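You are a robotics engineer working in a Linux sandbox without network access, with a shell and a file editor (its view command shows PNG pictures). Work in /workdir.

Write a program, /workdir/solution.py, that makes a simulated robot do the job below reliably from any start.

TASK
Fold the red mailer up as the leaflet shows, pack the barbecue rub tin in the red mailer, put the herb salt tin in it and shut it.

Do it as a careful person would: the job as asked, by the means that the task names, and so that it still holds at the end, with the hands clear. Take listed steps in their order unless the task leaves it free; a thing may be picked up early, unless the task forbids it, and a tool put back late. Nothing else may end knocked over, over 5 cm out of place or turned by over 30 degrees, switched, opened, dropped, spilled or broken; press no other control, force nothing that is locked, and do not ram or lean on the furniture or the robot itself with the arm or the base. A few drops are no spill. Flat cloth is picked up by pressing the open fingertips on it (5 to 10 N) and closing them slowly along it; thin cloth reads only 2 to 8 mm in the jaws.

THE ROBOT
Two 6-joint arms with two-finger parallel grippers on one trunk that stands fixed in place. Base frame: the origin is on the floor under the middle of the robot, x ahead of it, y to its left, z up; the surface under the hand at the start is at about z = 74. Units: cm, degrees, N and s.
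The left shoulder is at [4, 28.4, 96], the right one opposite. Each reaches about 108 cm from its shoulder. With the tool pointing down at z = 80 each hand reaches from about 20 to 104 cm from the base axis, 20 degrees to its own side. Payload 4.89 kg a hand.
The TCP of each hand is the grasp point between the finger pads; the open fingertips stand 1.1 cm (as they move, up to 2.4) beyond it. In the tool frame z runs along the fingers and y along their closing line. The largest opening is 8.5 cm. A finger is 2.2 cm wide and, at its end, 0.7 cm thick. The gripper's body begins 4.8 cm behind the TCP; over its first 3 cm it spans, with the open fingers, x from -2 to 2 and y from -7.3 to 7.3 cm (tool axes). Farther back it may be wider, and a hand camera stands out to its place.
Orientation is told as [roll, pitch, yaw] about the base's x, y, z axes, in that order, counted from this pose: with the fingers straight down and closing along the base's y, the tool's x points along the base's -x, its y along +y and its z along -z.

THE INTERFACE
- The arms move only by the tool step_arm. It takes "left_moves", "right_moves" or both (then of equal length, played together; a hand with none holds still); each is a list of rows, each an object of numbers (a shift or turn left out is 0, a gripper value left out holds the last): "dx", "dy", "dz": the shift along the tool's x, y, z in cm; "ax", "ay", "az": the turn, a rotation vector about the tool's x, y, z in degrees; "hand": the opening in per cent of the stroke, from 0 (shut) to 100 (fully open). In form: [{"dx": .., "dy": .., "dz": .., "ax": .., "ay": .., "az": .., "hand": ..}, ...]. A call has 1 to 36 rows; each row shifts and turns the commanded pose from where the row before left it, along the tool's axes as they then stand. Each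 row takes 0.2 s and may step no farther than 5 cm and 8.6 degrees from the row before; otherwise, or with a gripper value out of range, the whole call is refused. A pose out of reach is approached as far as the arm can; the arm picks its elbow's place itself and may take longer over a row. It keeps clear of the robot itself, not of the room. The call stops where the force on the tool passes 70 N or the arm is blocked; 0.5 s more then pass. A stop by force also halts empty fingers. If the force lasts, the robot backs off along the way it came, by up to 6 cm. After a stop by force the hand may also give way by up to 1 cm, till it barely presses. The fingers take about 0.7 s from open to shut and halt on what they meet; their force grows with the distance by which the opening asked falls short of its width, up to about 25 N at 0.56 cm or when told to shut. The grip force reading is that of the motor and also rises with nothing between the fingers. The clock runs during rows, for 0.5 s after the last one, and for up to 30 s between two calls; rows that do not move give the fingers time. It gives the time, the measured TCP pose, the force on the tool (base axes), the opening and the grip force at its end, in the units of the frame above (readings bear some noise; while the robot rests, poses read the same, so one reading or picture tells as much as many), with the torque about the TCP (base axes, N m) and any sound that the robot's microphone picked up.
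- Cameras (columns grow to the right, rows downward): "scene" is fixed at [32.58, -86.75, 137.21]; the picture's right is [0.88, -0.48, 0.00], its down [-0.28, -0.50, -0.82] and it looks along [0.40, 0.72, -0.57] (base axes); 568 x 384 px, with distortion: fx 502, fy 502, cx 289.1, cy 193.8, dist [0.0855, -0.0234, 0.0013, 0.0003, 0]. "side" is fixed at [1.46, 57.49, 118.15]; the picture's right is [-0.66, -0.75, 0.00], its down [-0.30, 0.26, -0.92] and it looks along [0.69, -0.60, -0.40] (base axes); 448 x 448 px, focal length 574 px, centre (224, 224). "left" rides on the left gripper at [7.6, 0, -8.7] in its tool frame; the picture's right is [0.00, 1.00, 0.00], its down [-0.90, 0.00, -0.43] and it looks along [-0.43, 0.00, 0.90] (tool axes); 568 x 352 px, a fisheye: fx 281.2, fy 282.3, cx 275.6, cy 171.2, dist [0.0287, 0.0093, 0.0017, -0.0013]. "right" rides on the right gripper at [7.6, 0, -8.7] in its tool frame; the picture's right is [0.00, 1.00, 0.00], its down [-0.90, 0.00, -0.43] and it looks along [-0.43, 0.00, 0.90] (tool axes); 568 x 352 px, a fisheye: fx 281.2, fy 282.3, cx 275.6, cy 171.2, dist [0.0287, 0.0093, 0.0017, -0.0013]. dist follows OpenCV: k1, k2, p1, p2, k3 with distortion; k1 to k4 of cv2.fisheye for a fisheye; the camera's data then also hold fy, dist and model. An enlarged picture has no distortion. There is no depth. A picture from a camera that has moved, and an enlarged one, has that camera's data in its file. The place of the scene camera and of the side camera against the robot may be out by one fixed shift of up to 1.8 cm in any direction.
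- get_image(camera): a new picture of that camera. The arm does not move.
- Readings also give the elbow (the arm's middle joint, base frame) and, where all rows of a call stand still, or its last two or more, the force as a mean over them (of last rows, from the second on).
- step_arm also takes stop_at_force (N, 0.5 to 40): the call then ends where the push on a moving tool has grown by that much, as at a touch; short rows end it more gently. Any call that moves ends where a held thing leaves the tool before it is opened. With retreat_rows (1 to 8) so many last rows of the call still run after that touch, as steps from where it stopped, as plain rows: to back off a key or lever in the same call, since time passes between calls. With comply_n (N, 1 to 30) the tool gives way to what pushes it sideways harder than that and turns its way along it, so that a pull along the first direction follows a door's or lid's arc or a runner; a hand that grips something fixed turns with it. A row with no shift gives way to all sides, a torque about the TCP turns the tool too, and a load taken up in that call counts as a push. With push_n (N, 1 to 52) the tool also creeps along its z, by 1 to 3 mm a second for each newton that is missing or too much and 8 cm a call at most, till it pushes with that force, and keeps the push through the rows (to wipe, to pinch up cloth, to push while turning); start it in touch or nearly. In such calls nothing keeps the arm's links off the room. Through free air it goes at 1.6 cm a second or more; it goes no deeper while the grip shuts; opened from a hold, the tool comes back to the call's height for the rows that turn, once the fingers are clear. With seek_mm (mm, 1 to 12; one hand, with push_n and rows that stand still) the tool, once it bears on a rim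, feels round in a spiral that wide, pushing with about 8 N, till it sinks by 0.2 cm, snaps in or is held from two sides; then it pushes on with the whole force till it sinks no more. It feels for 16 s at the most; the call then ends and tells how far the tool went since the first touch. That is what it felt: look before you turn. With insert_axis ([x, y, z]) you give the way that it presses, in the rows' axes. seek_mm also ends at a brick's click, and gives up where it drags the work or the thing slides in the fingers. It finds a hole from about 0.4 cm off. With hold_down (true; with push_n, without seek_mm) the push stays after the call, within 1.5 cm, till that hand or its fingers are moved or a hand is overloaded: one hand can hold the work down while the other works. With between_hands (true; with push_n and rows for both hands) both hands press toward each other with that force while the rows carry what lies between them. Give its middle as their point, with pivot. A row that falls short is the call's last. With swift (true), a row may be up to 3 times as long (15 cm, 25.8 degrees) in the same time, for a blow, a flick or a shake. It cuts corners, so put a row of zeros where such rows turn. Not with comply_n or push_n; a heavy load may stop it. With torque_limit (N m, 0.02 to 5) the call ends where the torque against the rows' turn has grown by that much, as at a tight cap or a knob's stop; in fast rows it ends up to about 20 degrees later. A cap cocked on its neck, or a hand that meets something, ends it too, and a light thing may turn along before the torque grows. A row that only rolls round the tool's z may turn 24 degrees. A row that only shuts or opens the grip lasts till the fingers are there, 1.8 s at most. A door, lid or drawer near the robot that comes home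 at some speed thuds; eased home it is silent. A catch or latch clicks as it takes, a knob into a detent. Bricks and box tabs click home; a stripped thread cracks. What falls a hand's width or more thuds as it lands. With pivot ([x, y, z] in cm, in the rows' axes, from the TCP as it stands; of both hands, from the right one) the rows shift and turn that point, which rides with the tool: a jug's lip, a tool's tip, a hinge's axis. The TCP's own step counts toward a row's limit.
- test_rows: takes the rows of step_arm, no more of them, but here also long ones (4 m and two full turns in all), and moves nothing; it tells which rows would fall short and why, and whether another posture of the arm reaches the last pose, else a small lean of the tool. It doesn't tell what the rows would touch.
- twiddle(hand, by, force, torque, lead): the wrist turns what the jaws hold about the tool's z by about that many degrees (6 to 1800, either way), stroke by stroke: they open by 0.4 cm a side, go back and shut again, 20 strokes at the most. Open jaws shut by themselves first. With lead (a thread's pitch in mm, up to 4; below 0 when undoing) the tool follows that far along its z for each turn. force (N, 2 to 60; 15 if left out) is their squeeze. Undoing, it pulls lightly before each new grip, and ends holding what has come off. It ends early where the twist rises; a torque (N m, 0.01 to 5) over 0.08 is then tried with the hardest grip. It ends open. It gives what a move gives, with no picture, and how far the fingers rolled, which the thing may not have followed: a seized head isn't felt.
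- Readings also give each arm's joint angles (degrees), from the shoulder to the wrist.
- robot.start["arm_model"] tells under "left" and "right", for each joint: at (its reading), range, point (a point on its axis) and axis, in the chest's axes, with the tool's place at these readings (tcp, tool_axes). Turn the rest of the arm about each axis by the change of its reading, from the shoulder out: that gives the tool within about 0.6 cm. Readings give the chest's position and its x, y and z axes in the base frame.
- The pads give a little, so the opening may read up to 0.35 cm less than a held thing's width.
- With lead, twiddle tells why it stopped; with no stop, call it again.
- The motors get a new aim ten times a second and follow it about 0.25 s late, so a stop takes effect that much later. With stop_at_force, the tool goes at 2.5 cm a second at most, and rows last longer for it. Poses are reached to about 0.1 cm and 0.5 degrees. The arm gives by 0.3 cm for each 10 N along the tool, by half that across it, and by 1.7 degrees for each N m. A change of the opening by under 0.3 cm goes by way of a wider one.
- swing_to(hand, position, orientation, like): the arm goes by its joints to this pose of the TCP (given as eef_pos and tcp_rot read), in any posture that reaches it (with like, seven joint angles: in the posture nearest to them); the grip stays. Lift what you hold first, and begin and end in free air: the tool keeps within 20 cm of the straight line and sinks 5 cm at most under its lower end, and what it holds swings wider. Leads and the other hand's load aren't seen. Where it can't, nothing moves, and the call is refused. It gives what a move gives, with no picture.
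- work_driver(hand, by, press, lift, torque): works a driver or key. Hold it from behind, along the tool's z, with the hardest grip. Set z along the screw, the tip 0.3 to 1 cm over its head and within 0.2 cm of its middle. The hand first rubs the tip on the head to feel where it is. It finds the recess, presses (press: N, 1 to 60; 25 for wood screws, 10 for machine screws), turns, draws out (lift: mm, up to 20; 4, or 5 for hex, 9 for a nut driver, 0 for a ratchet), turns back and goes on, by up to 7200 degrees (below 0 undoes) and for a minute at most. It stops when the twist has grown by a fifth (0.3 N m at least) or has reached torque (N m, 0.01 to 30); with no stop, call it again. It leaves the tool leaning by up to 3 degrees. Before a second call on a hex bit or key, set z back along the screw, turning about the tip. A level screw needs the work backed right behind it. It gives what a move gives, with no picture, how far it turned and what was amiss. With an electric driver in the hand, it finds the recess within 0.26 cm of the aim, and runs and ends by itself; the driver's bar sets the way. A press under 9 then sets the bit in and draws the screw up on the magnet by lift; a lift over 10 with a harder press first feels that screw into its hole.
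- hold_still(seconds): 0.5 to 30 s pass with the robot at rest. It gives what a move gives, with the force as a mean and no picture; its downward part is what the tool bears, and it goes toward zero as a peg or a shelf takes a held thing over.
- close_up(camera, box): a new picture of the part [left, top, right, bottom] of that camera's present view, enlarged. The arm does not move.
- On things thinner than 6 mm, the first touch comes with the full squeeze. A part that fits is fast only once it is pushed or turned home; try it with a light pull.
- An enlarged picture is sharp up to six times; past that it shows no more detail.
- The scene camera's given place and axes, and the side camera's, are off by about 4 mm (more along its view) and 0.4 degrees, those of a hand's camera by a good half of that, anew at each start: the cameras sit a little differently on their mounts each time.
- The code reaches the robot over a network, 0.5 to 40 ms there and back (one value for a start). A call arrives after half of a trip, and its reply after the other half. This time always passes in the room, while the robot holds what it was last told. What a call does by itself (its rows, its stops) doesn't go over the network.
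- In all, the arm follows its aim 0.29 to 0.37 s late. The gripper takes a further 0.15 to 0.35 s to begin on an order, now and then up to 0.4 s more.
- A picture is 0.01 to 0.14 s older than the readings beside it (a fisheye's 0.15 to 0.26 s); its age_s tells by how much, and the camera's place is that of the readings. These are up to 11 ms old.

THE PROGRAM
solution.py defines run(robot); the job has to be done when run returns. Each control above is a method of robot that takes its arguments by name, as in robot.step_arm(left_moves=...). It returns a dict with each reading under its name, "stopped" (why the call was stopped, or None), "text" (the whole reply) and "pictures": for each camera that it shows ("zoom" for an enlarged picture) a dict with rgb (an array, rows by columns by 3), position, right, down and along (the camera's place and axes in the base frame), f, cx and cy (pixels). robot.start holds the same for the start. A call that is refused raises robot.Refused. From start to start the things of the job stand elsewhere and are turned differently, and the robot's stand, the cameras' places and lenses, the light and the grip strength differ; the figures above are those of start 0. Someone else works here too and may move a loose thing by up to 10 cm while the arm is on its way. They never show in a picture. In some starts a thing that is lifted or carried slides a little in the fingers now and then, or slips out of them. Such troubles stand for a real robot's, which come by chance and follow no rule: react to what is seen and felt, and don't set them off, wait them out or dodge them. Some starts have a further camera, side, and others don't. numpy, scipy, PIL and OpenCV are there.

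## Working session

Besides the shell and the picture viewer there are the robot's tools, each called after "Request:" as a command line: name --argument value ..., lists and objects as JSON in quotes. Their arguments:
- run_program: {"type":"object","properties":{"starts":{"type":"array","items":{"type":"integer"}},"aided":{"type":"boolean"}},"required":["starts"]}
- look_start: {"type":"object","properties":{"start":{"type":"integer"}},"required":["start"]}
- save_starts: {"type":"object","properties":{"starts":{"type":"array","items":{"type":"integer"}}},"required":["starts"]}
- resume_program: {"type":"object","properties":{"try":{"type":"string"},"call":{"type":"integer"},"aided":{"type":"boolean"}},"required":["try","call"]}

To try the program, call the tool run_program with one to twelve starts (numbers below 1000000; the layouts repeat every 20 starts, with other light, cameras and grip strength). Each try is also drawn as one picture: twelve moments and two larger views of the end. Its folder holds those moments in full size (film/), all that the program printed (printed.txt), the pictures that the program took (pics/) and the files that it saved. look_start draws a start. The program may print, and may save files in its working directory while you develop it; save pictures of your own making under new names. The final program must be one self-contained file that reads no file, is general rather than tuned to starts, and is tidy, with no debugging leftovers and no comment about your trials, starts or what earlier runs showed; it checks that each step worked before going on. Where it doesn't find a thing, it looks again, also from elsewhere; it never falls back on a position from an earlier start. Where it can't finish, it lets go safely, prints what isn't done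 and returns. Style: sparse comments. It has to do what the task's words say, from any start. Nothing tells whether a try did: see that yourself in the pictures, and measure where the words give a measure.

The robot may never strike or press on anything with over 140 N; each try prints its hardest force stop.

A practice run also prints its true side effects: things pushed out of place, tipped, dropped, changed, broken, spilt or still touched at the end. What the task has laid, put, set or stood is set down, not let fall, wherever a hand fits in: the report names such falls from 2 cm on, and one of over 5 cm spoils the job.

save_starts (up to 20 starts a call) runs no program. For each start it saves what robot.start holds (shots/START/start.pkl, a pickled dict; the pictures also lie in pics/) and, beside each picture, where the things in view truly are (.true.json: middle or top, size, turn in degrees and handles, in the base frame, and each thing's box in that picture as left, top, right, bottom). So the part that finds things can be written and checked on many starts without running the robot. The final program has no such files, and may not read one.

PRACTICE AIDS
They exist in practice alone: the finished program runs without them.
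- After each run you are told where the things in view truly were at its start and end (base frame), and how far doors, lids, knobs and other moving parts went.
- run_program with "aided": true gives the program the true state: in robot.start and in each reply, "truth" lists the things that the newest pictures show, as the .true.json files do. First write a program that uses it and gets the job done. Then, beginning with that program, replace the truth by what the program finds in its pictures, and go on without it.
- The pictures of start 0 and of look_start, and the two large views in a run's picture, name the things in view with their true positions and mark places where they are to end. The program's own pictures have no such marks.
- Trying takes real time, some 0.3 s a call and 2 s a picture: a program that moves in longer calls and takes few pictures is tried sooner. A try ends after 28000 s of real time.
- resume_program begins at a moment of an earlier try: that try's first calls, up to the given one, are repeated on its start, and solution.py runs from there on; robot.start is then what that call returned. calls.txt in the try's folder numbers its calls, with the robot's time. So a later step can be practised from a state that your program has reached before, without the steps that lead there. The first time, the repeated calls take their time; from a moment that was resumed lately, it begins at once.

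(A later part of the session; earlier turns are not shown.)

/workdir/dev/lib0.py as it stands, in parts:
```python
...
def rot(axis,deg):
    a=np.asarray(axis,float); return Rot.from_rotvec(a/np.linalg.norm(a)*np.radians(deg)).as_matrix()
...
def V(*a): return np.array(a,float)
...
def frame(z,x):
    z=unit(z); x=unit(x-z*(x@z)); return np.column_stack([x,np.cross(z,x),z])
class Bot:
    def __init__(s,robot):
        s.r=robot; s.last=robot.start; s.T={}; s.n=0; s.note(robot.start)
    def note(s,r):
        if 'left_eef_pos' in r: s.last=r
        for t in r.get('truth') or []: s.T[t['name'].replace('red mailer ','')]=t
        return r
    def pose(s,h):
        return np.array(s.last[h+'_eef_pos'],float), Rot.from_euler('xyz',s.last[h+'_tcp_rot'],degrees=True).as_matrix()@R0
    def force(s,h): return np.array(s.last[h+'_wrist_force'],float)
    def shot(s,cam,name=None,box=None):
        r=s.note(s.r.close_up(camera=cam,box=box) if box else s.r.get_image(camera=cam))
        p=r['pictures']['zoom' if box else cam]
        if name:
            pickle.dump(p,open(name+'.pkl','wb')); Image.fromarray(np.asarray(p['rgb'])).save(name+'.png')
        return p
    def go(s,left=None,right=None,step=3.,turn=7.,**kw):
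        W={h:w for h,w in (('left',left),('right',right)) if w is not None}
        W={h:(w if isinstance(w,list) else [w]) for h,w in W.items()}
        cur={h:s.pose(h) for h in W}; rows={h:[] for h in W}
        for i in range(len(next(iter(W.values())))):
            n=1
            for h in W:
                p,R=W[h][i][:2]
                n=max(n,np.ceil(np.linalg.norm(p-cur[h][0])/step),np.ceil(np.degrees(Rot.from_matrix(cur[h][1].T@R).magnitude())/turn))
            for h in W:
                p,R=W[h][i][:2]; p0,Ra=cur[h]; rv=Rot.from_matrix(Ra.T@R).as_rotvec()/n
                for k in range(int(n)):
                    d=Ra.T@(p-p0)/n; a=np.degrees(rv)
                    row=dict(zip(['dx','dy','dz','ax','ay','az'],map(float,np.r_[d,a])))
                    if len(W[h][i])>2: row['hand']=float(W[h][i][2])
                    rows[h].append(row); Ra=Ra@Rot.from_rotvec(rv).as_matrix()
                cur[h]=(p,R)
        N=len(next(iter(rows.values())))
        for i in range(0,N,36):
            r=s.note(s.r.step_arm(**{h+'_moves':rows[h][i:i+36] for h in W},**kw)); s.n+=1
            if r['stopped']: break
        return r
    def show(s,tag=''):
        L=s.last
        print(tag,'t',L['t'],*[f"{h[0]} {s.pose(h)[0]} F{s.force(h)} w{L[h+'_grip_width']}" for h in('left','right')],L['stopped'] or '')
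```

View /workdir/pics/o1.png

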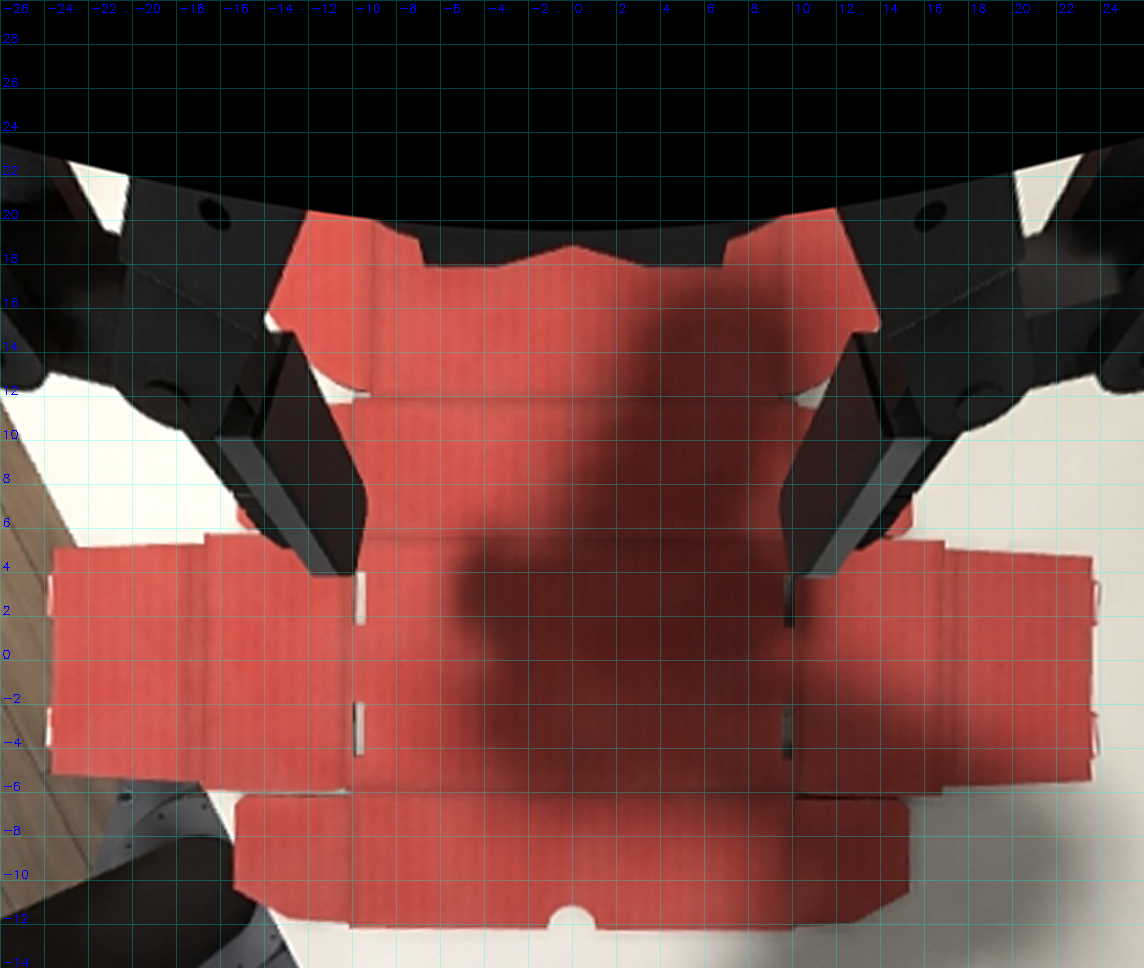

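View /workdir/pics/o2.png

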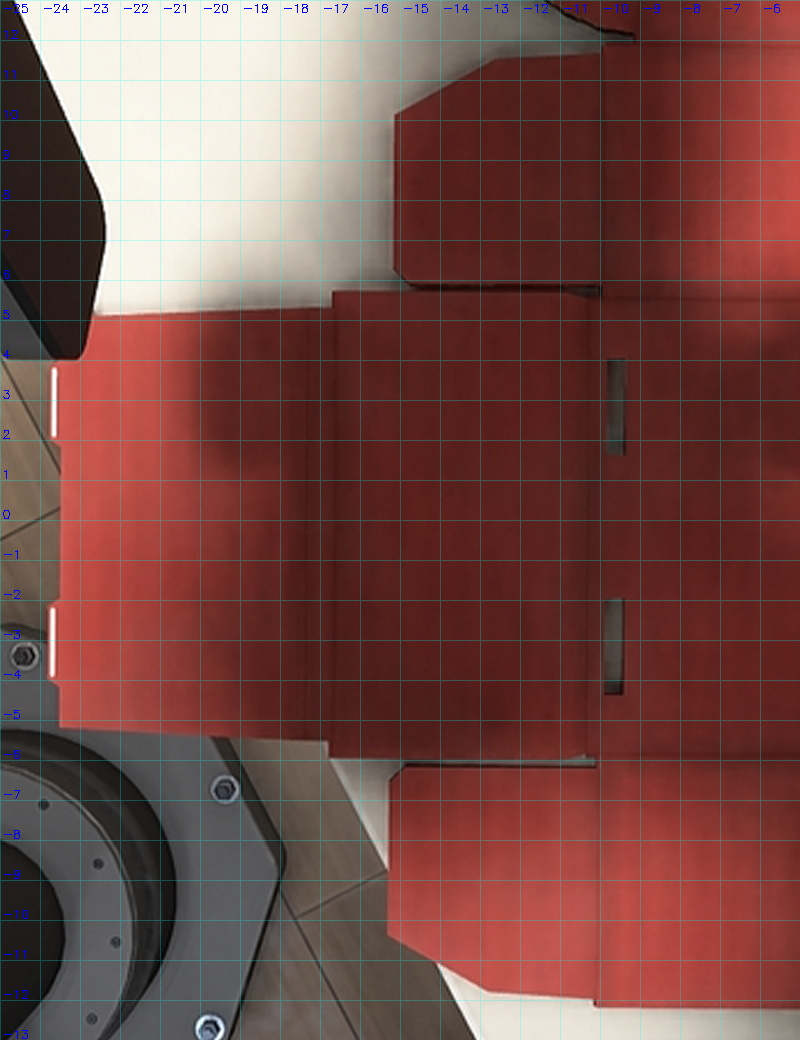

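View /workdir/pics/g.png

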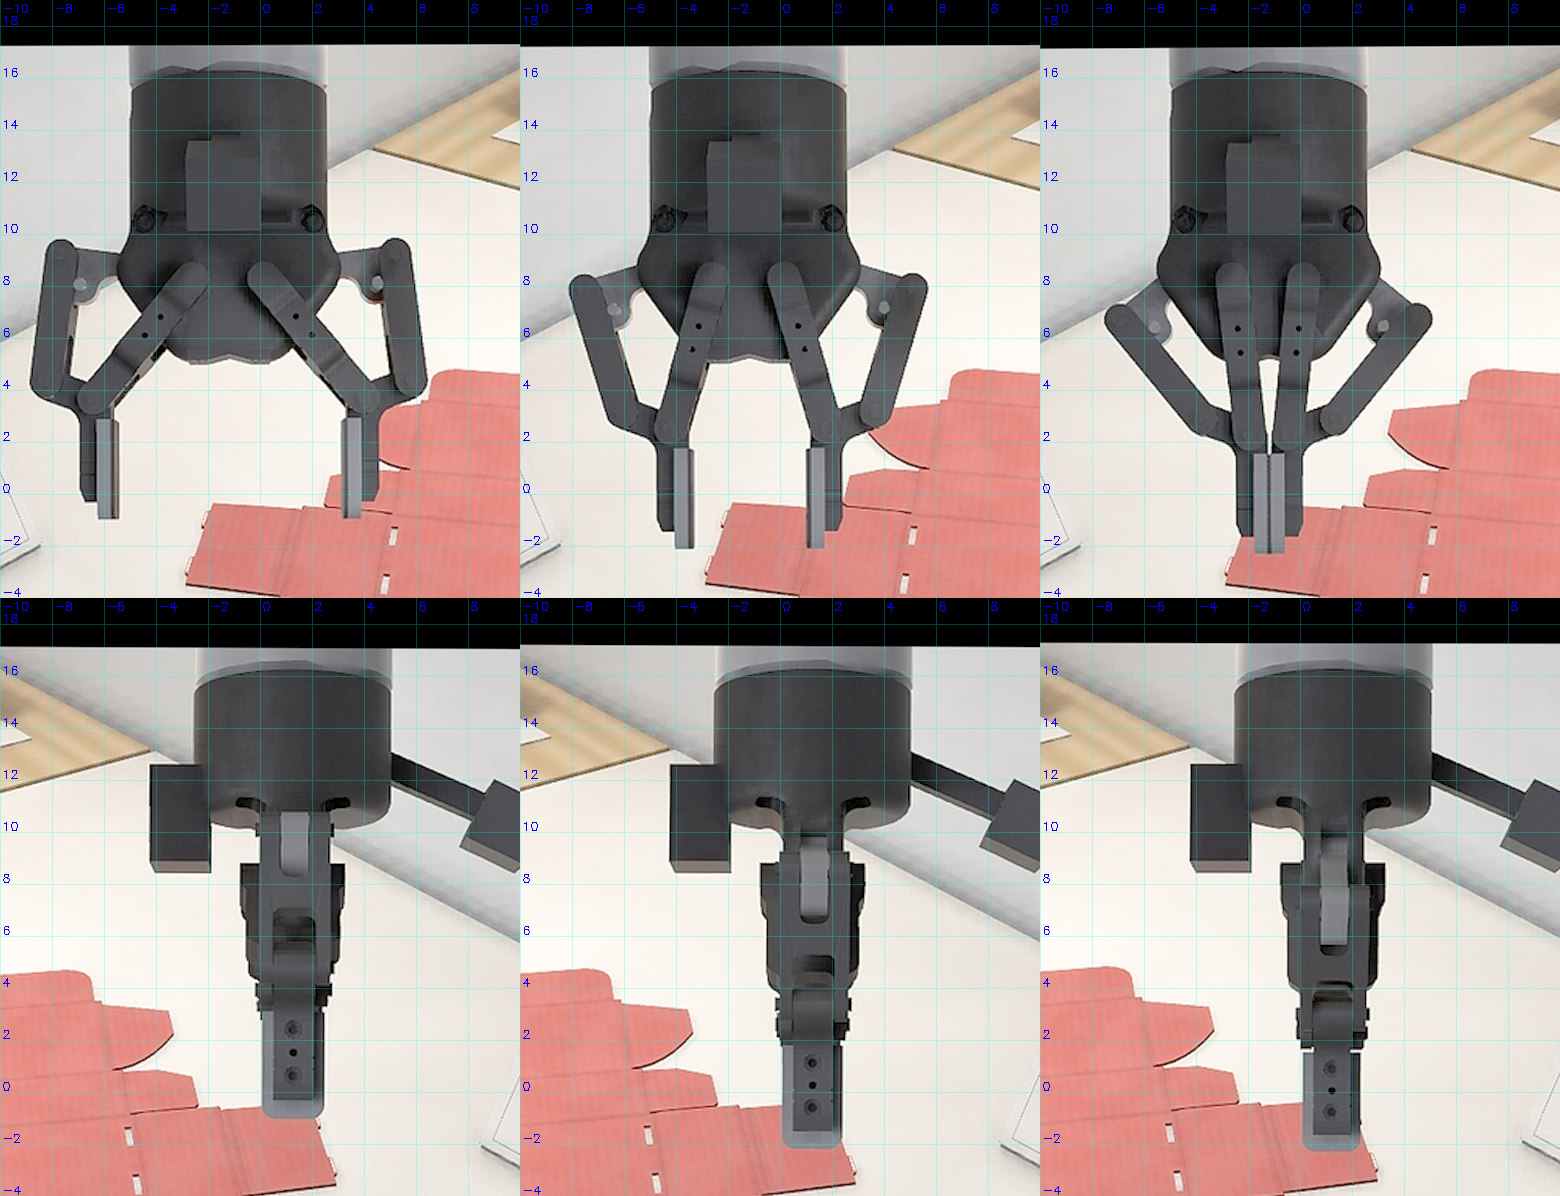

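```bash
cd /workdir; cat >> dev/lib0.py <<'E'
    def ang(s):
        return ' '.join(f"{''.join(w[0] for w in k.split())}{'g' if 'wing' in k else ''}={t['now']:.0f}" for k,t in sorted(s.T.items()) if 'now' in t and abs(t['now'])>0.4)
    def box(s):
        m=s.T['red mailer']; return np.array(m['centre'][:2]+[74.]),rot(Z,m['yaw'])
def tip(p,R,hand=0,L=2.4): return (p-R[:,2]*L,R,hand)
E
cat > dev/e2.py <<'E'
def run(robot):
    b=Bot(robot)
    c,M=b.box(); u,v=M[:,0],M[:,1]
    W=lambda *a:c+M@V(*a)
    RL=frame(-Z*np.cos(.5)-v*np.sin(.5),v)
    RR=frame(-Z,-v)
    b.go(left=[tip(W(-3,4,15),RL),tip(W(-3,4,2),RL)],right=[tip(W(3,-14.5,15),RR),tip(W(3,-14.5,1.5),RR)]); b.show()
    b.go(left=tip(W(-3,4,0),RL),step=.3,stop_at_force=10); b.show()
    b.go(right=tip(W(3,-14.5,-1),RR),step=.2,stop_at_force=3); b.show()
    z0=b.pose('right')[0][2]-2.4-74; print('z0',z0)
    b.go(right=tip(W(3,-14.5,z0+.1),RR)); b.show()
    b.go(right=tip(W(3,-12,z0+.1),RR),step=.1,stop_at_force=4); b.show()
    q=M.T@(b.pose('right')[0]-c); print(q,b.T['red mailer'])
    b.shot('scene','a')
    r=-q[1]-1.1-5.66
    for th in [3,6,10,15,20,30,40]:
        t=np.radians(th)
        b.go(right=tip(W(3,-5.66-1.1-(r-.03)*np.cos(t),z0+.1+r*np.sin(t)),RR),step=.3); b.show(th); print(b.ang())
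    b.shot('scene','b')
    for y in [-4,-3,-2,-1,0]:
        b.go(right=tip(W(3,-5.66-1.1+y,4),RR),step=.5); b.show(y); print(b.ang())
    b.shot('scene','c')
    for y in [-1,-2,-3,-4,-6,-6,-6]:
        b.go(right=tip(W(3,-5.66-1.1+y,4),RR),step=.5); b.show(y); print(b.ang())
    print(b.T['red mailer'])
E
cat dev/lib0.py dev/e2.py > solution.py
```

```text
(no output)
```

Request:
run_program --starts '[16]' --aided true

```text
start 16: the program ran to its end; ended at 39 s after 27 calls; force stops 0; side effects: gift is still touched; picture: runs/004_start16/film.png
truly, at the start (base frame, cm): red mailer middle [61.2, -2.6, 74.1], turned -12.0 degrees; barbecue rub tin middle [54.3, 35.2, 74.9], turned -110.0 degrees; red mailer inside top [61.3, -2.2, 74.3], turned -12.0 degrees; herb salt tin middle [48.7, -37.8, 74.9], turned -135.0 degrees; red mailer left lid wing middle [53.7, 17.0, 74.1], turned to 0.0 degrees (shut 90.0, open 0.0); red mailer left back ear middle [50.9, 8.6, 74.1], turned to 0.0 degrees (shut 90.0, open 0.0); red mailer lid middle [65.0, 14.5, 74.1], turned to -0.0 degrees (shut 90.0, open 0.0); red mailer tuck flap middle [66.8, 22.6, 74.1], turned to -0.0 degrees (shut 90.0, open 0.0); red mailer back wall middle [63.1, 6.1, 74.1], turned to -0.0 degrees (shut 90.0, open 0.0); red mailer front wall middle [59.3, -11.1, 74.1], turned to 0.0 degrees (shut 90.0, open 0.0); red mailer left outer wall middle [48.0, 0.4, 74.1], turned to -0.0 degrees (shut 90.0, open 0.0); red mailer left wall top middle [44.6, 1.1, 74.1], turned to 0.0 degrees (shut 90.0, open 0.0); red mailer left inner wall middle [41.3, 1.9, 74.1], turned to 0.0 degrees (shut 90.0, open 0.0); red mailer right front ear middle [71.5, -13.7, 74.1], turned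 to -0.0 degrees (shut 90.0, open 0.0); red mailer left front ear middle [47.1, -8.3, 74.1], turned to -0.0 degrees (shut 90.0, open 0.0); red mailer right lid wing middle [76.2, 12.0, 74.1], turned to 0.0 degrees (shut 90.0, open 0.0)
truly, at the end (base frame, cm): red mailer middle [61.4, -1.5, 74.1], turned -12.0 degrees; barbecue rub tin middle [54.3, 35.2, 74.9], turned -110.0 degrees; red mailer inside top [61.5, -1.1, 74.3], turned -12.0 degrees; herb salt tin middle [48.7, -37.8, 74.9], turned -135.0 degrees; red mailer back wall middle [63.2, 7.1, 74.1], turned to -0.0 degrees (shut 90.0, open 0.0); red mailer front wall middle [59.7, -10.1, 74.1], turned to 0.0 degrees (shut 90.0, open 0.0); red mailer left back ear middle [50.9, 9.5, 74.2], turned to 0.0 degrees (shut 90.0, open 0.0); red mailer left outer wall middle [48.2, 1.2, 74.2], turned to 0.0 degrees (shut 90.0, open 0.0); red mailer right front ear middle [71.9, -12.5, 74.1], turned to -0.0 degrees (shut 90.0, open 0.0); red mailer lid middle [64.9, 15.6, 74.1], turned to 0.0 degrees (shut 90.0, open 0.0); red mailer left wall top middle [44.8, 1.9, 74.2], turned to -0.0 degrees (shut 90.0, open 0.0); red mailer left front ear middle [47.5, -7.5, 74.1], turned to 0.0 degrees (shut 90.0, open 0.0); red mailer left lid wing middle [53.6, 17.9, 74.1], turned to 0.0 degrees (shut 90.0, open 0.0); red mailer right back ear middle [75.4, 4.5, 74.2], turned to 0.0 degrees (shut 90.0, open 0.0); red mailer right outer wall middle [74.7, -4.2, 74.1], turned to -0.0 degrees (shut 90.0, open 0.0); red mailer left inner wall middle [41.4, 2.6, 74.2], turned to -0.0 degrees (shut 90.0, open 0.0)
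truly, parts that move: red mailer left lid wing turns from 90 (shut) to 0 (open) degrees: 0 at the start, 0 to 0 on the way, 0 at the end; red mailer left back ear turns from 90 (shut) to 0 (open) degrees: 0 at the start, 0 to 0 on the way, 0 at the end; red mailer lid turns from 90 (shut) to 0 (open) degrees: -0 at the start, -0 to -0 on the way, 0 at the end; red mailer tuck flap turns from 90 (shut) to 0 (open) degrees: -0 at the start, -0 to -0 on the way, -0 at the end; red mailer back wall turns from 90 (shut) to 0 (open) degrees: -0 at the start, -0 to -0 on the way, -0 at the end; red mailer front wall turns from 90 (shut) to 0 (open) degrees: 0 at the start, 0 to 0 on the way, 0 at the end; red mailer left outer wall turns from 90 (shut) to 0 (open) degrees: -0 at the start, -0 to -0 on the way, 0 at the end; red mailer left wall top turns from 90 (shut) to 0 (open) degrees: 0 at the start, 0 to 0 on the way, -0 at the end
 the tool got
z0 -0.010000000000005116
 t 10.5 l [59.36  3.03 76.91] F[-0.6 -0.6  0.6] w0.0 r [ 61.13 -17.4   76.49] F[ 0.6 -0.2 -1.1] w0.0 
 t 16.1 l [59.36  3.03 76.91] F[-0.1 -0.4 -0.5] w0.0 r [ 61.58 -14.96  76.5 ] F[-0.9 -0.2  0.4] w0.0 
[  2.94 -12.01   2.5 ] {'name': 'red mailer', 'centre': [61.4, -1.6, 74.2], 'size': [20.6, 11.3, 0.3], 'yaw': -12.0, 'tilt': 0, 'foot_top_z': [74.0, 74.3]}
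3 t 17.2 l [59.36  3.03 76.92] F[-0.2  0.3  0.1] w0.0 r [ 61.61 -14.89  76.76] F[-0.5 -0.5  0.5] w0.0 

6 t 18.1 l [59.36  3.03 76.91] F[-1.2  0.7  0. ] w0.0 r [ 61.68 -14.92  76.97] F[0.1 0.4 0.1] w0.0 

10 t 19.1 l [59.36  3.02 76.91] F[ 0.8  0.  -0.1] w0.0 r [ 61.69 -14.93  77.47] F[0.9 0.3 0.8] w0.0 

15 t 20.2 l [59.36  3.03 76.91] F[-0.2  0.   0. ] w0.0 r [ 61.63 -14.69  77.78] F[ 0.8 -0.6  0.7] w0.0 

20 t 21.2 l [59.36  3.02 76.91] F[ 0.1  0.5 -0.4] w0.0 r [ 61.77 -14.64  78.26] F[-0.5 -0.6 -0.1] w0.0 

30 t 22.7 l [59.36  3.03 76.91] F[0.  0.2 0.3] w0.0 r [ 61.74 -14.31  79.15] F[ 0.5 -0.1  0.2] w0.0 

40 t 24.2 l [59.36  3.03 76.91] F[-0.2  0.7  0.3] w0.0 r [ 61.88 -13.72  79.83] F[ 0.1 -0.4 -0.2] w0.0 

-4 t 25.5 l [59.36  3.02 76.91] F[ 0.1 -0.3 -0.1] w0.0 r [ 61.91 -13.77  80.42] F[ 0.2 -0.5 -0.3] w0.0 

-3 t 26.7 l [59.36  3.03 76.91] F[-0.7 -0.7  0.4] w0.0 r [ 62.15 -12.8   80.43] F[-0.7  0.7 -0.4] w0.0 

-2 t 28.0 l [59.36  3.03 76.91] F[ 0.1  0.4 -0.2] w0.0 r [ 62.32 -11.82  80.34] F[-0.3 -0.1  0.2] w0.0 

-1 t 29.3 l [59.36  3.03 76.92] F[0.4 0.1 0.1] w0.0 r [ 62.53 -10.76  80.44] F[ 0.4 -0.2 -0.1] w0.0 

0 t 30.3 l [59.36  3.03 76.91] F[ 0.5 -0.7  1.1] w0.0 r [62.65 -9.84 80.42] F[-0.2  0.2  1.1] w0.0 

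-1 t 31.6 l [59.36  3.02 76.92] F[-0.2  0.4 -0.5] w0.0 r [ 62.57 -10.82  80.36] F[ 0.1  0.9 -0.5] w0.0 

-2 t 32.9 l [59.36  3.03 76.91] F[0.8 0.4 0.8] w0.0 r [ 62.29 -11.75  80.39] F[-0.3 -0.9 -0.1] w0.0 

-3 t 34.1 l [59.36  3.03 76.91] F[-0.7  0.7  0.2] w0.0 r [ 62.07 -12.77  80.42] F[-0.4 -0.1 -0.4] w0.0 

-4 t 35.2 l [59.36  3.03 76.91] F[0.9 0.2 0.5] w0.0 r [ 61.92 -13.75  80.35] F[-0.1  0.1 -0.8] w0.0 

-6 t 36.9 l [59.36  3.02 76.91] F[ 0.1 -1.2  0.4] w0.0 r [ 61.53 -15.66  80.44] F[-0.9  0.   0.2] w0.0 

-6 t 37.7 l [59.36  3.03 76.91] F[-0.1  0.6  0.2] w0.0 r [ 61.44 -15.7   80.49] F[-0.5 -0.5  0. ] w0.0 

-6 t 38.6 l [59.36  3.03 76.91] F[ 0.  -0.1  0.3] w0.0 r [ 61.54 -15.77  80.39] F[0.1 1.  0.3] w0.0 

{'name': 'red mailer', 'centre': [61.4, -1.5, 74.1], 'size': [20.6, 11.3, 0.3], 'yaw': -12.0, 'tilt': 0, 'foot_top_z': [74.0, 74.3]}
```

```bash
cd /workdir; head -5 runs/004_start16/printed.txt; python3 - <<'E'
s=open('dev/e2.py').read()
s=s.replace("    b.go(right=tip(W(3,-14.5,-1)","    r=b.note(robot.step_arm(left_moves=[{}]*3,push_n=20,hold_down=True)); b.show(); print(r['text'][-300:])\n    b.go(right=tip(W(3,-14.5,-1)")
s=s.replace("b.show(th); print(b.ang())","b.show(str(th)+' '+b.ang())").replace("b.show(y); print(b.ang())","b.show(str(y)+' '+b.ang())")
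s=s.replace("RL=frame(-Z*np.cos(.5)-v*np.sin(.5),v)","RL=frame(-Z*np.cos(.3)-v*np.sin(.3),v)")
open('dev/e2.py','w').write(s)
E
cat dev/lib0.py dev/e2.py > solution.py
```

```text
 t 4.7 l [59.35  3.1  78.06] F[1.  0.6 0.4] w0.0 r [ 61.2  -17.39  78.1 ] F[ 0.7  0.3 -0.4] w0.0 
 t 6.8 l [59.36  3.02 76.9 ] F[ 0.9 -0.5  2.3] w0.0 r [ 61.21 -17.39  78.11] F[ 0.6 -0.3  0.4] w0.0 stopped in row 7 (left hand): the force on the tool changed by as much as was asked; the commanded pose now lies on the row's line, as far along as the tool got
 t 9.6 l [59.35  3.03 76.91] F[0.  0.3 0.8] w0.0 r [ 61.14 -17.41  76.39] F[-0.2  0.2  0.1] w0.0 stopped in row 11 (right hand): the force on the tool changed by as much as was asked; the commanded pose now lies on the row's line, as far along as the tool got
z0 -0.010000000000005116
 t 10.5 l [59.36  3.03 76.91] F[-0.6 -0.6  0.6] w0.0 r [ 61.13 -17.4   76.49] F[ 0.6 -0.2 -1.1] w0.0 
```

Request:
run_program --starts '[16]' --aided true

```text
start 16: the program ran to its end; ended at 39 s after 28 calls; force stops 0; side effects: gift is still touched; picture: runs/005_start16/film.png
truly, at the start (base frame, cm): red mailer middle [61.2, -2.6, 74.1], turned -12.0 degrees; barbecue rub tin middle [54.3, 35.2, 74.9], turned -110.0 degrees; red mailer inside top [61.3, -2.2, 74.3], turned -12.0 degrees; herb salt tin middle [48.7, -37.8, 74.9], turned -135.0 degrees; red mailer left lid wing middle [53.7, 17.0, 74.1], turned to 0.0 degrees (shut 90.0, open 0.0); red mailer left back ear middle [50.9, 8.6, 74.1], turned to 0.0 degrees (shut 90.0, open 0.0); red mailer lid middle [65.0, 14.5, 74.1], turned to -0.0 degrees (shut 90.0, open 0.0); red mailer tuck flap middle [66.8, 22.6, 74.1], turned to -0.0 degrees (shut 90.0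, open 0.0); red mailer back wall middle [63.1, 6.1, 74.1], turned to -0.0 degrees (shut 90.0, open 0.0); red mailer front wall middle [59.3, -11.1, 74.1], turned to 0.0 degrees (shut 90.0, open 0.0); red mailer left outer wall middle [48.0, 0.4, 74.1], turned to -0.0 degrees (shut 90.0, open 0.0); red mailer left wall top middle [44.6, 1.1, 74.1], turned to 0.0 degrees (shut 90.0, open 0.0); red mailer left inner wall middle [41.3, 1.9, 74.1], turned to 0.0 degrees (shut 90.0, open 0.0); red mailer right front ear middle [71.5, -13.7, 74.1], turned to -0.0 degrees (shut 90.0, open 0.0); red mailer left front ear middle [47.1, -8.3, 74.1], turned to -0.0 degrees (shut 90.0, open 0.0); red mailer right lid wing middle [76.2, 12.0, 74.1], turned to 0.0 degrees (shut 90.0, open 0.0)
truly, at the end (base frame, cm): red mailer middle [61.3, -2.7, 74.1], turned -12.0 degrees; barbecue rub tin middle [54.3, 35.2, 74.9], turned -110.0 degrees; red mailer inside top [61.4, -2.3, 74.3], turned -12.0 degrees; herb salt tin middle [48.7, -37.8, 74.9], turned -135.0 degrees; red mailer back wall middle [63.2, 5.9, 74.1], turned to 0.0 degrees (shut 90.0, open 0.0); red mailer front wall middle [59.4, -11.3, 74.2], turned to 0.4 degrees (shut 90.0, open 0.0); red mailer left back ear middle [50.9, 8.4, 74.2], turned to 0.0 degrees (shut 90.0, open 0.0); red mailer left outer wall middle [48.1, 0.2, 74.2], turned to 0.0 degrees (shut 90.0, open 0.0); red mailer right front ear middle [71.6, -13.8, 74.2], turned to -0.0 degrees (shut 90.0, open 0.0); red mailer lid middle [65.0, 14.3, 74.2], turned to -0.0 degrees (shut 90.0, open 0.0); red mailer left wall top middle [44.7, 0.9, 74.2], turned to -0.0 degrees (shut 90.0, open 0.0); red mailer left lid wing middle [53.8, 16.8, 74.1],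 turned to 0.0 degrees (shut 90.0, open 0.0); red mailer right back ear middle [75.3, 3.1, 74.2], turned to 0.0 degrees (shut 90.0, open 0.0); red mailer left front ear middle [47.2, -8.5, 74.2], turned to -0.0 degrees (shut 90.0, open 0.0); red mailer right outer wall middle [74.5, -5.6, 74.2], turned to 0.0 degrees (shut 90.0, open 0.0); red mailer left inner wall middle [41.3, 1.7, 74.2], turned to -0.0 degrees (shut 90.0, open 0.0)
truly, parts that move: red mailer left lid wing turns from 90 (shut) to 0 (open) degrees: 0 at the start, 0 to 0 on the way, 0 at the end; red mailer left back ear turns from 90 (shut) to 0 (open) degrees: 0 at the start, 0 to 0 on the way, 0 at the end; red mailer lid turns from 90 (shut) to 0 (open) degrees: -0 at the start, -0 to -0 on the way, -0 at the end; red mailer tuck flap turns from 90 (shut) to 0 (open) degrees: -0 at the start, -0 to -0 on the way, -0 at the end; red mailer back wall turns from 90 (shut) to 0 (open) degrees: -0 at the start, -0 to -0 on the way, 0 at the end; red mailer front wall turns from 90 (shut) to 0 (open) degrees: 0 at the start, 0 to 0.4 on the way, 0.4 at the end; red mailer left outer wall turns from 90 (shut) to 0 (open) degrees: -0 at the start, -0 to -0 on the way, 0 at the end; red mailer left wall top turns from 90 (shut) to 0 (open) degrees: 0 at the start, 0 to 0 on the way, -0 at the end
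  5.4 19.9] w0.0 r [ 61.44 -16.05  76.52] F[ 0.  -1.3  0.2] w0.0 stopped in row 17 (right hand): the force on the tool changed by as much as was asked; the commanded pose now lies on the row's line, as far along as the tool got
[  3.03 -13.11   2.52] {'name': 'red mailer', 'centre': [61.2, -2.7, 74.1], 'size': [20.6, 11.3, 0.3], 'yaw': -12.0, 'tilt': 0, 'foot_top_z': [74.0, 74.3]}
3  t 16.9 l [59.27  2.52 76.83] F[-1.5  6.  20.7] w0.0 r [ 61.45 -16.01  76.76] F[ 0.   0.2 -0.2] w0.0 
6  t 17.9 l [59.27  2.52 76.83] F[-0.9  5.4 20.1] w0.0 r [ 61.38 -16.02  77.1 ] F[ 0.5  0.5 -0.8] w0.0 
10  t 19.0 l [59.27  2.51 76.83] F[-1.3  5.1 20.2] w0.0 r [ 61.46 -15.86  77.65] F[ 0.1 -0.2  0.8] w0.0 
15  t 20.1 l [59.27  2.51 76.83] F[-1.7  4.4 20.3] w0.0 r [ 61.42 -15.75  78.1 ] F[ 0.6  1.  -0.4] w0.0 
20  t 21.1 l [59.27  2.51 76.83] F[-2.3  5.6 20.7] w0.0 r [ 61.51 -15.7   78.64] F[-0.1  0.   0.1] w0.0 
30  t 22.6 l [59.27  2.5  76.83] F[-1.2  5.6 21. ] w0.0 r [ 61.53 -15.21  79.72] F[-1.3 -0.2  0.1] w0.0 
40  t 24.1 l [59.27  2.5  76.83] F[-1.5  5.  19.7] w0.0 r [ 61.79 -14.5   80.48] F[ 0.4 -0.4  0.3] w0.0 
-4  t 25.3 l [59.27  2.5  76.83] F[-0.7  4.2 20.4] w0.0 r [ 61.92 -13.81  80.35] F[ 0.6 -0.1  0.4] w0.0 
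-3  t 26.6 l [59.28  2.49 76.84] F[-2.5  4.5 20.5] w0.0 r [ 62.06 -12.78  80.5 ] F[-0.3  0.3  0.5] w0.0 
-2  t 27.8 l [59.28  2.49 76.84] F[-3.1  4.9 20.6] w0.0 r [ 62.33 -11.82  80.39] F[ 0.6  0.  -0.2] w0.0 
-1  t 29.1 l [59.28  2.49 76.84] F[-1.2  4.2 20. ] w0.0 r [ 62.53 -10.83  80.45] F[ 0.9 -0.4  0.3] w0.0 
0  t 30.4 l [59.29  2.48 76.84] F[-0.9  5.2 19.6] w0.0 r [62.73 -9.8  80.34] F[-0.9 -0.1 -0.7] w0.0 
-1  t 31.8 l [59.29  2.48 76.84] F[-0.8  4.7 20.1] w0.0 r [ 62.49 -10.84  80.34] F[-0.1 -0.4  0.4] w0.0 
-2  t 32.9 l [59.29  2.48 76.84] F[-1.1  5.  20.4] w0.0 r [ 62.26 -11.69  80.41] F[ 0.4 -0.1  0.7] w0.0 
-3  t 34.1 l [59.29  2.48 76.84] F[-1.   5.1 20.5] w0.0 r [ 62.13 -12.82  80.43] F[-0.6 -0.7 -0.2] w0.0 
-4  t 35.2 l [59.29  2.48 76.84] F[-1.1  5.8 20.9] w0.0 r [ 61.9  -13.7   80.39] F[0.  0.1 0.1] w0.0 
-6  t 36.9 l [59.29  2.47 76.84] F[-0.9  3.6 20.6] w0.0 r [ 61.53 -15.77  80.5 ] F[0.  0.4 0.2] w0.0 
-6  t 37.7 l [59.29  2.47 76.84] F[-1.1  3.8 20. ] w0.0 r [ 61.49 -15.67  80.37] F[ 0.5 -0.2  0.2] w0.0 
-6  t 38.6 l [59.29  2.47 76.84] F[-0.9  3.7 20. ] w0.0 r [ 61.41 -15.75  80.38] F[ 0.3  0.4 -0.5] w0.0 
{'name': 'red mailer', 'centre': [61.3, -2.7, 74.1], 'size': [20.6, 11.3, 0.3], 'yaw': -12.0, 'tilt': 0, 'foot_top_z': [74.0, 74.3]}
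```

```bash
cd /workdir; python3 - <<'E'
s=open('dev/lib0.py').read()
s=s.replace("s.n=0; s.note(robot.start)","s.n=0; s.note(robot.start); s.cmd={h:s.pose(h) for h in ('left','right')}")
s=s.replace("cur={h:s.pose(h) for h in W}","cur={h:s.cmd[h] for h in W}")
s=s.replace("            if r['stopped']: break\n","            if r['stopped']: break\n        for h in W: s.cmd[h]=s.pose(h) if r['stopped'] or 'push_n' in kw or 'comply_n' in kw else cur[h]\n")
s=s.replace("""*[f"{h[0]} {s.pose(h)[0]} F{s.force(h)} w{L[h+'_grip_width']}" for h in('left','right')],L['stopped'] or '')""",
"""*[f"{h[0]} {s.pose(h)[0]} F{s.force(h).round(0)}" for h in hs],(L['stopped'] or '')[:50])""").replace("def show(s,tag=''):","def show(s,tag='',hs=('left','right')):")
open('dev/lib0.py','w').write(s)
s=open('dev/e2.py').read()
s=s.replace("RL=frame(-Z*np.cos(.3)-v*np.sin(.3),v)","RL=frame(-Z*np.cos(.2)-v*np.sin(.2),v)")
s=s.replace("(r-.03)","(r-.3)").replace("[3,6,10","[0,3,6,10").replace("b.ang())","b.ang(),['right'])")
open('dev/e2.py','w').write(s)
E
cat dev/lib0.py dev/e2.py > solution.py
```

```text
(no output)
```

Request:
run_program --starts '[16]' --aided true

```text
start 16: the program ran to its end; ended at 39 s after 29 calls; force stops 0; side effects: gift is still touched; picture: runs/006_start16/film.png
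truly, at the start (base frame, cm): red mailer middle [61.2, -2.6, 74.1], turned -12.0 degrees; barbecue rub tin middle [54.3, 35.2, 74.9], turned -110.0 degrees; red mailer inside top [61.3, -2.2, 74.3], turned -12.0 degrees; herb salt tin middle [48.7, -37.8, 74.9], turned -135.0 degrees; red mailer left lid wing middle [53.7, 17.0, 74.1], turned to 0.0 degrees (shut 90.0, open 0.0); red mailer left back ear middle [50.9, 8.6, 74.1], turned to 0.0 degrees (shut 90.0, open 0.0); red mailer lid middle [65.0, 14.5, 74.1], turned to -0.0 degrees (shut 90.0, open 0.0); red mailer tuck flap middle [66.8, 22.6, 74.1], turned to -0.0 degrees (shut 90.0, open 0.0); red mailer back wall middle [63.1, 6.1, 74.1], turned to -0.0 degrees (shut 90.0, open 0.0); red mailer front wall middle [59.3, -11.1, 74.1], turned to 0.0 degrees (shut 90.0, open 0.0); red mailer left outer wall middle [48.0, 0.4, 74.1], turned to -0.0 degrees (shut 90.0, open 0.0); red mailer left wall top middle [44.6, 1.1, 74.1], turned to 0.0 degrees (shut 90.0, open 0.0); red mailer left inner wall middle [41.3, 1.9, 74.1], turned to 0.0 degrees (shut 90.0, open 0.0); red mailer right front ear middle [71.5, -13.7, 74.1], turned to -0.0 degrees (shut 90.0, open 0.0); red mailer left front ear middle [47.1, -8.3, 74.1], turned to -0.0 degrees (shut 90.0, open 0.0); red mailer right lid wing middle [76.2, 12.0, 74.1], turned to 0.0 degrees (shut 90.0, open 0.0)
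truly, at the end (base frame, cm): red mailer middle [61.4, -2.5, 74.1], turned -12.0 degrees; barbecue rub tin middle [54.3, 35.2, 74.9], turned -110.0 degrees; red mailer inside top [61.5, -2.1, 74.3], turned -12.0 degrees; herb salt tin middle [48.7, -37.8, 74.9], turned -135.0 degrees; red mailer back wall middle [63.2, 6.1, 74.1], turned to 0.0 degrees (shut 90.0, open 0.0); red mailer front wall middle [59.6, -11.1, 74.5], turned to 7.1 degrees (shut 90.0, open 0.0); red mailer left back ear middle [50.9, 8.5, 74.2], turned to 0.1 degrees (shut 90.0, open 0.0); red mailer left outer wall middle [48.2, 0.2, 74.2], turned to 0.4 degrees (shut 90.0, open 0.0); red mailer right front ear middle [71.9, -13.5, 74.5], turned to -0.0 degrees (shut 90.0, open 0.0); red mailer lid middle [64.9, 14.6, 74.2], turned to 0.0 degrees (shut 90.0, open 0.0); red mailer left wall top middle [44.7, 0.9, 74.2], turned to -0.0 degrees (shut 90.0, open 0.0); red mailer left lid wing middle [53.6, 16.9, 74.2], turned to 0.0 degrees (shut 90.0, open 0.0); red mailer right back ear middle [75.4, 3.5, 74.2], turned to 0.0 degrees (shut 90.0, open 0.0); red mailer left front ear middle [47.4, -8.5, 74.5], turned to -0.0 degrees (shut 90.0, open 0.0); red mailer right outer wall middle [74.6, -5.2, 74.2], turned to 0.4 degrees (shut 90.0, open 0.0); red mailer left inner wall middle [41.4, 1.6, 74.2], turned to -0.0 degrees (shut 90.0, open 0.0)
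truly, parts that move: red mailer left lid wing turns from 90 (shut) to 0 (open) degrees: 0 at the start, 0 to 0 on the way, 0 at the end; red mailer left back ear turns from 90 (shut) to 0 (open) degrees: 0 at the start, 0 to 0.1 on the way, 0.1 at the end; red mailer lid turns from 90 (shut) to 0 (open) degrees: -0 at the start, -0 to -0 on the way, 0 at the end; red mailer tuck flap turns from 90 (shut) to 0 (open) degrees: -0 at the start, -0 to -0 on the way, -0 at the end; red mailer back wall turns from 90 (shut) to 0 (open) degrees: -0 at the start, -0 to 6.2 on the way, 0 at the end; red mailer front wall turns from 90 (shut) to 0 (open) degrees: 0 at the start, 0 to 10.5 on the way, 7.1 at the end; red mailer left outer wall turns from 90 (shut) to 0 (open) degrees: -0 at the start, -0 to 0.9 on the way, 0.4 at the end; red mailer left wall top turns from 90 (shut) to 0 (open) degrees: 0 at the start, 0 to 0 on the way, -0 at the end
 t 4.7 l [59.23  2.43 78.24] F[1. 1. 0.] r [ 61.2  -17.37  78.06] F[ 1.  0. -0.] 
 t 7.0 l [59.26  2.41 76.84] F[ 0. -1.  1.] r [ 61.19 -17.38  78.06] F[0. 0. 0.] stopped in row 7 (left hand): the force on the too
 t 8.2 l [59.26  2.38 76.79] F[-4.  8. 19.] r [ 61.16 -17.37  78.09] F[-0.  0. -0.] 
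_gripper_force: 16.8
right_joint angles: [11.2, 32.8, 0.0, 106.0, 138.9, 89.9, -66.8]
right_elbow: [28.36, -36.86, 131.56]
left joints allow a turn about the tool's z of: [90.0, -250.0]
chest position: [-0.02, 0.02, 95.99]
chest axes: [[1.0, 0.0, 0.0005], [0.0, 1.0, -0.0001], [-0.0005, 0.0001, 1.0]]
 t 11.1 l [59.26  2.37 76.79] F[-4.  6. 19.] r [ 61.16 -17.36  76.41] F[ 1. -0. -1.] stopped in row 11 (right hand): the force on the t
z0 0.009999999999990905
 t 11.9 l [59.26  2.37 76.79] F[-4.  6. 18.] r [ 61.1  -17.45  76.44] F[-1.  0.  0.] 
 t 15.9 l [59.27  2.38 76.8 ] F[-4.  5. 20.] r [ 61.43 -16.    76.53] F[ 1. -0. -0.] stopped in row 17 (right hand): the force on the t
[  3.01 -13.06   2.53] {'name': 'red mailer', 'centre': [61.2, -2.6, 74.1], 'size': [20.6, 11.3, 0.3], 'yaw': -12.0, 'tilt': 0, 'foot_top_z': [74.0, 74.3]}
0  t 17.3 r [ 61.43 -15.97  76.51] F[-2. -8.  3.] 
3 fw=2 t 18.3 r [ 61.49 -15.95  76.67] F[-0. -8.  0.] 
6 bw=1 fw=3 t 19.4 r [ 61.49 -15.92  77.05] F[ 2. -6. -0.] 
10 bw=2 fw=4 t 20.5 r [ 61.48 -15.9   77.41] F[ 2. -8. -0.] 
15 bw=3 fw=5 t 21.5 r [ 61.5  -15.81  77.98] F[  1. -10.  -1.] 
20 bw=4 fw=7 low=1 t 22.8 r [ 61.53 -15.75  78.53] F[  1. -12.   0.] 
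30 bw=6 fw=10 low=1 row=1 t 24.3 r [ 61.68 -15.49  79.51] F[  0. -16.   1.] 
40 fw=7 t 25.7 r [ 61.73 -14.39  80.5 ] F[1. 0. 0.] 
-4 fw=7 t 27.0 r [ 61.9  -13.75  80.29] F[-1.  0.  0.] 
-3 fw=7 t 28.1 r [ 62.09 -12.81  80.27] F[-0.  1. -2.] 
-2 fw=7 t 29.1 r [ 62.29 -11.83  80.31] F[-0. -1. -0.] 
-1 fw=7 t 30.2 r [ 62.49 -10.84  80.3 ] F[ 0.  1. -0.] 
0 fw=7 t 31.3 r [62.74 -9.83 80.24] F[0. 0. 0.] 
-1 fw=7 t 32.5 r [ 62.45 -10.78  80.26] F[-1. -0.  0.] 
-2 fw=7 t 33.6 r [ 62.28 -11.75  80.31] F[ 0. -1.  1.] 
-3 fw=7 t 34.7 r [ 62.12 -12.75  80.27] F[-1.  0.  0.] 
-4 fw=7 t 35.7 r [ 61.9  -13.69  80.37] F[-1. -0.  1.] 
-6 fw=7 t 37.2 r [ 61.4  -15.74  80.3 ] F[ 1. -1.  0.] 
-6 fw=7 t 38.1 r [ 61.42 -15.75  80.28] F[0. 0. 0.] 
-6 fw=7 t 38.9 r [ 61.42 -15.75  80.28] F[ 0.  0. -1.] 
{'name': 'red mailer', 'centre': [61.4, -2.5, 74.1], 'size': [20.6, 11.3, 0.3], 'yaw': -12.0, 'tilt': 0, 'foot_top_z': [74.0, 74.3]}
```

```bash
cd /workdir; cat > dev/e2.py <<'E'
def run(robot):
    b=Bot(robot)
    c,M=b.box(); u,v=M[:,0],M[:,1]
    W=lambda *a:c+M@V(*a)
    RL=frame(-Z*np.cos(.5)-v*np.sin(.5),v)
    RR=frame(-Z,-v)
    b.go(left=[tip(W(-3,1,15),RL),tip(W(-3,1,1.5),RL)],right=[tip(W(3,-13.6,15),RR),tip(W(3,-13.6,.12),RR)]); b.show()
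    b.go(left=tip(W(-3,1,.4),RL),step=.3); b.show()
    b.go(right=tip(W(3,-12,.12),RR),step=.1,stop_at_force=4); b.show()
    q=M.T@(b.pose('right')[0]-c)
    r=-q[1]-1.1-5.66
    for th in [0,3,6,10,15,20,30,40]:
        t=np.radians(th)
        b.go(right=tip(W(3,-5.66-1.1-(r-.2)*np.cos(t),.12+(r-.2)*np.sin(t)),RR),step=.3); b.show(str(th)+' '+b.ang(),['right'])
    for y in [-4,-6,-3,-2,-5,-1,0,-3,1,2,0,-1,-3]:
        b.go(right=tip(W(3,-5.66-1.1+y,4),RR),step=.5); b.show(str(y)+' '+b.ang(),['right'])
    for k in range(3):
        b.note(robot.hold_still(seconds=10)); b.show(b.ang())
E
cat dev/lib0.py dev/e2.py > solution.py
```

```text
(no output)
```

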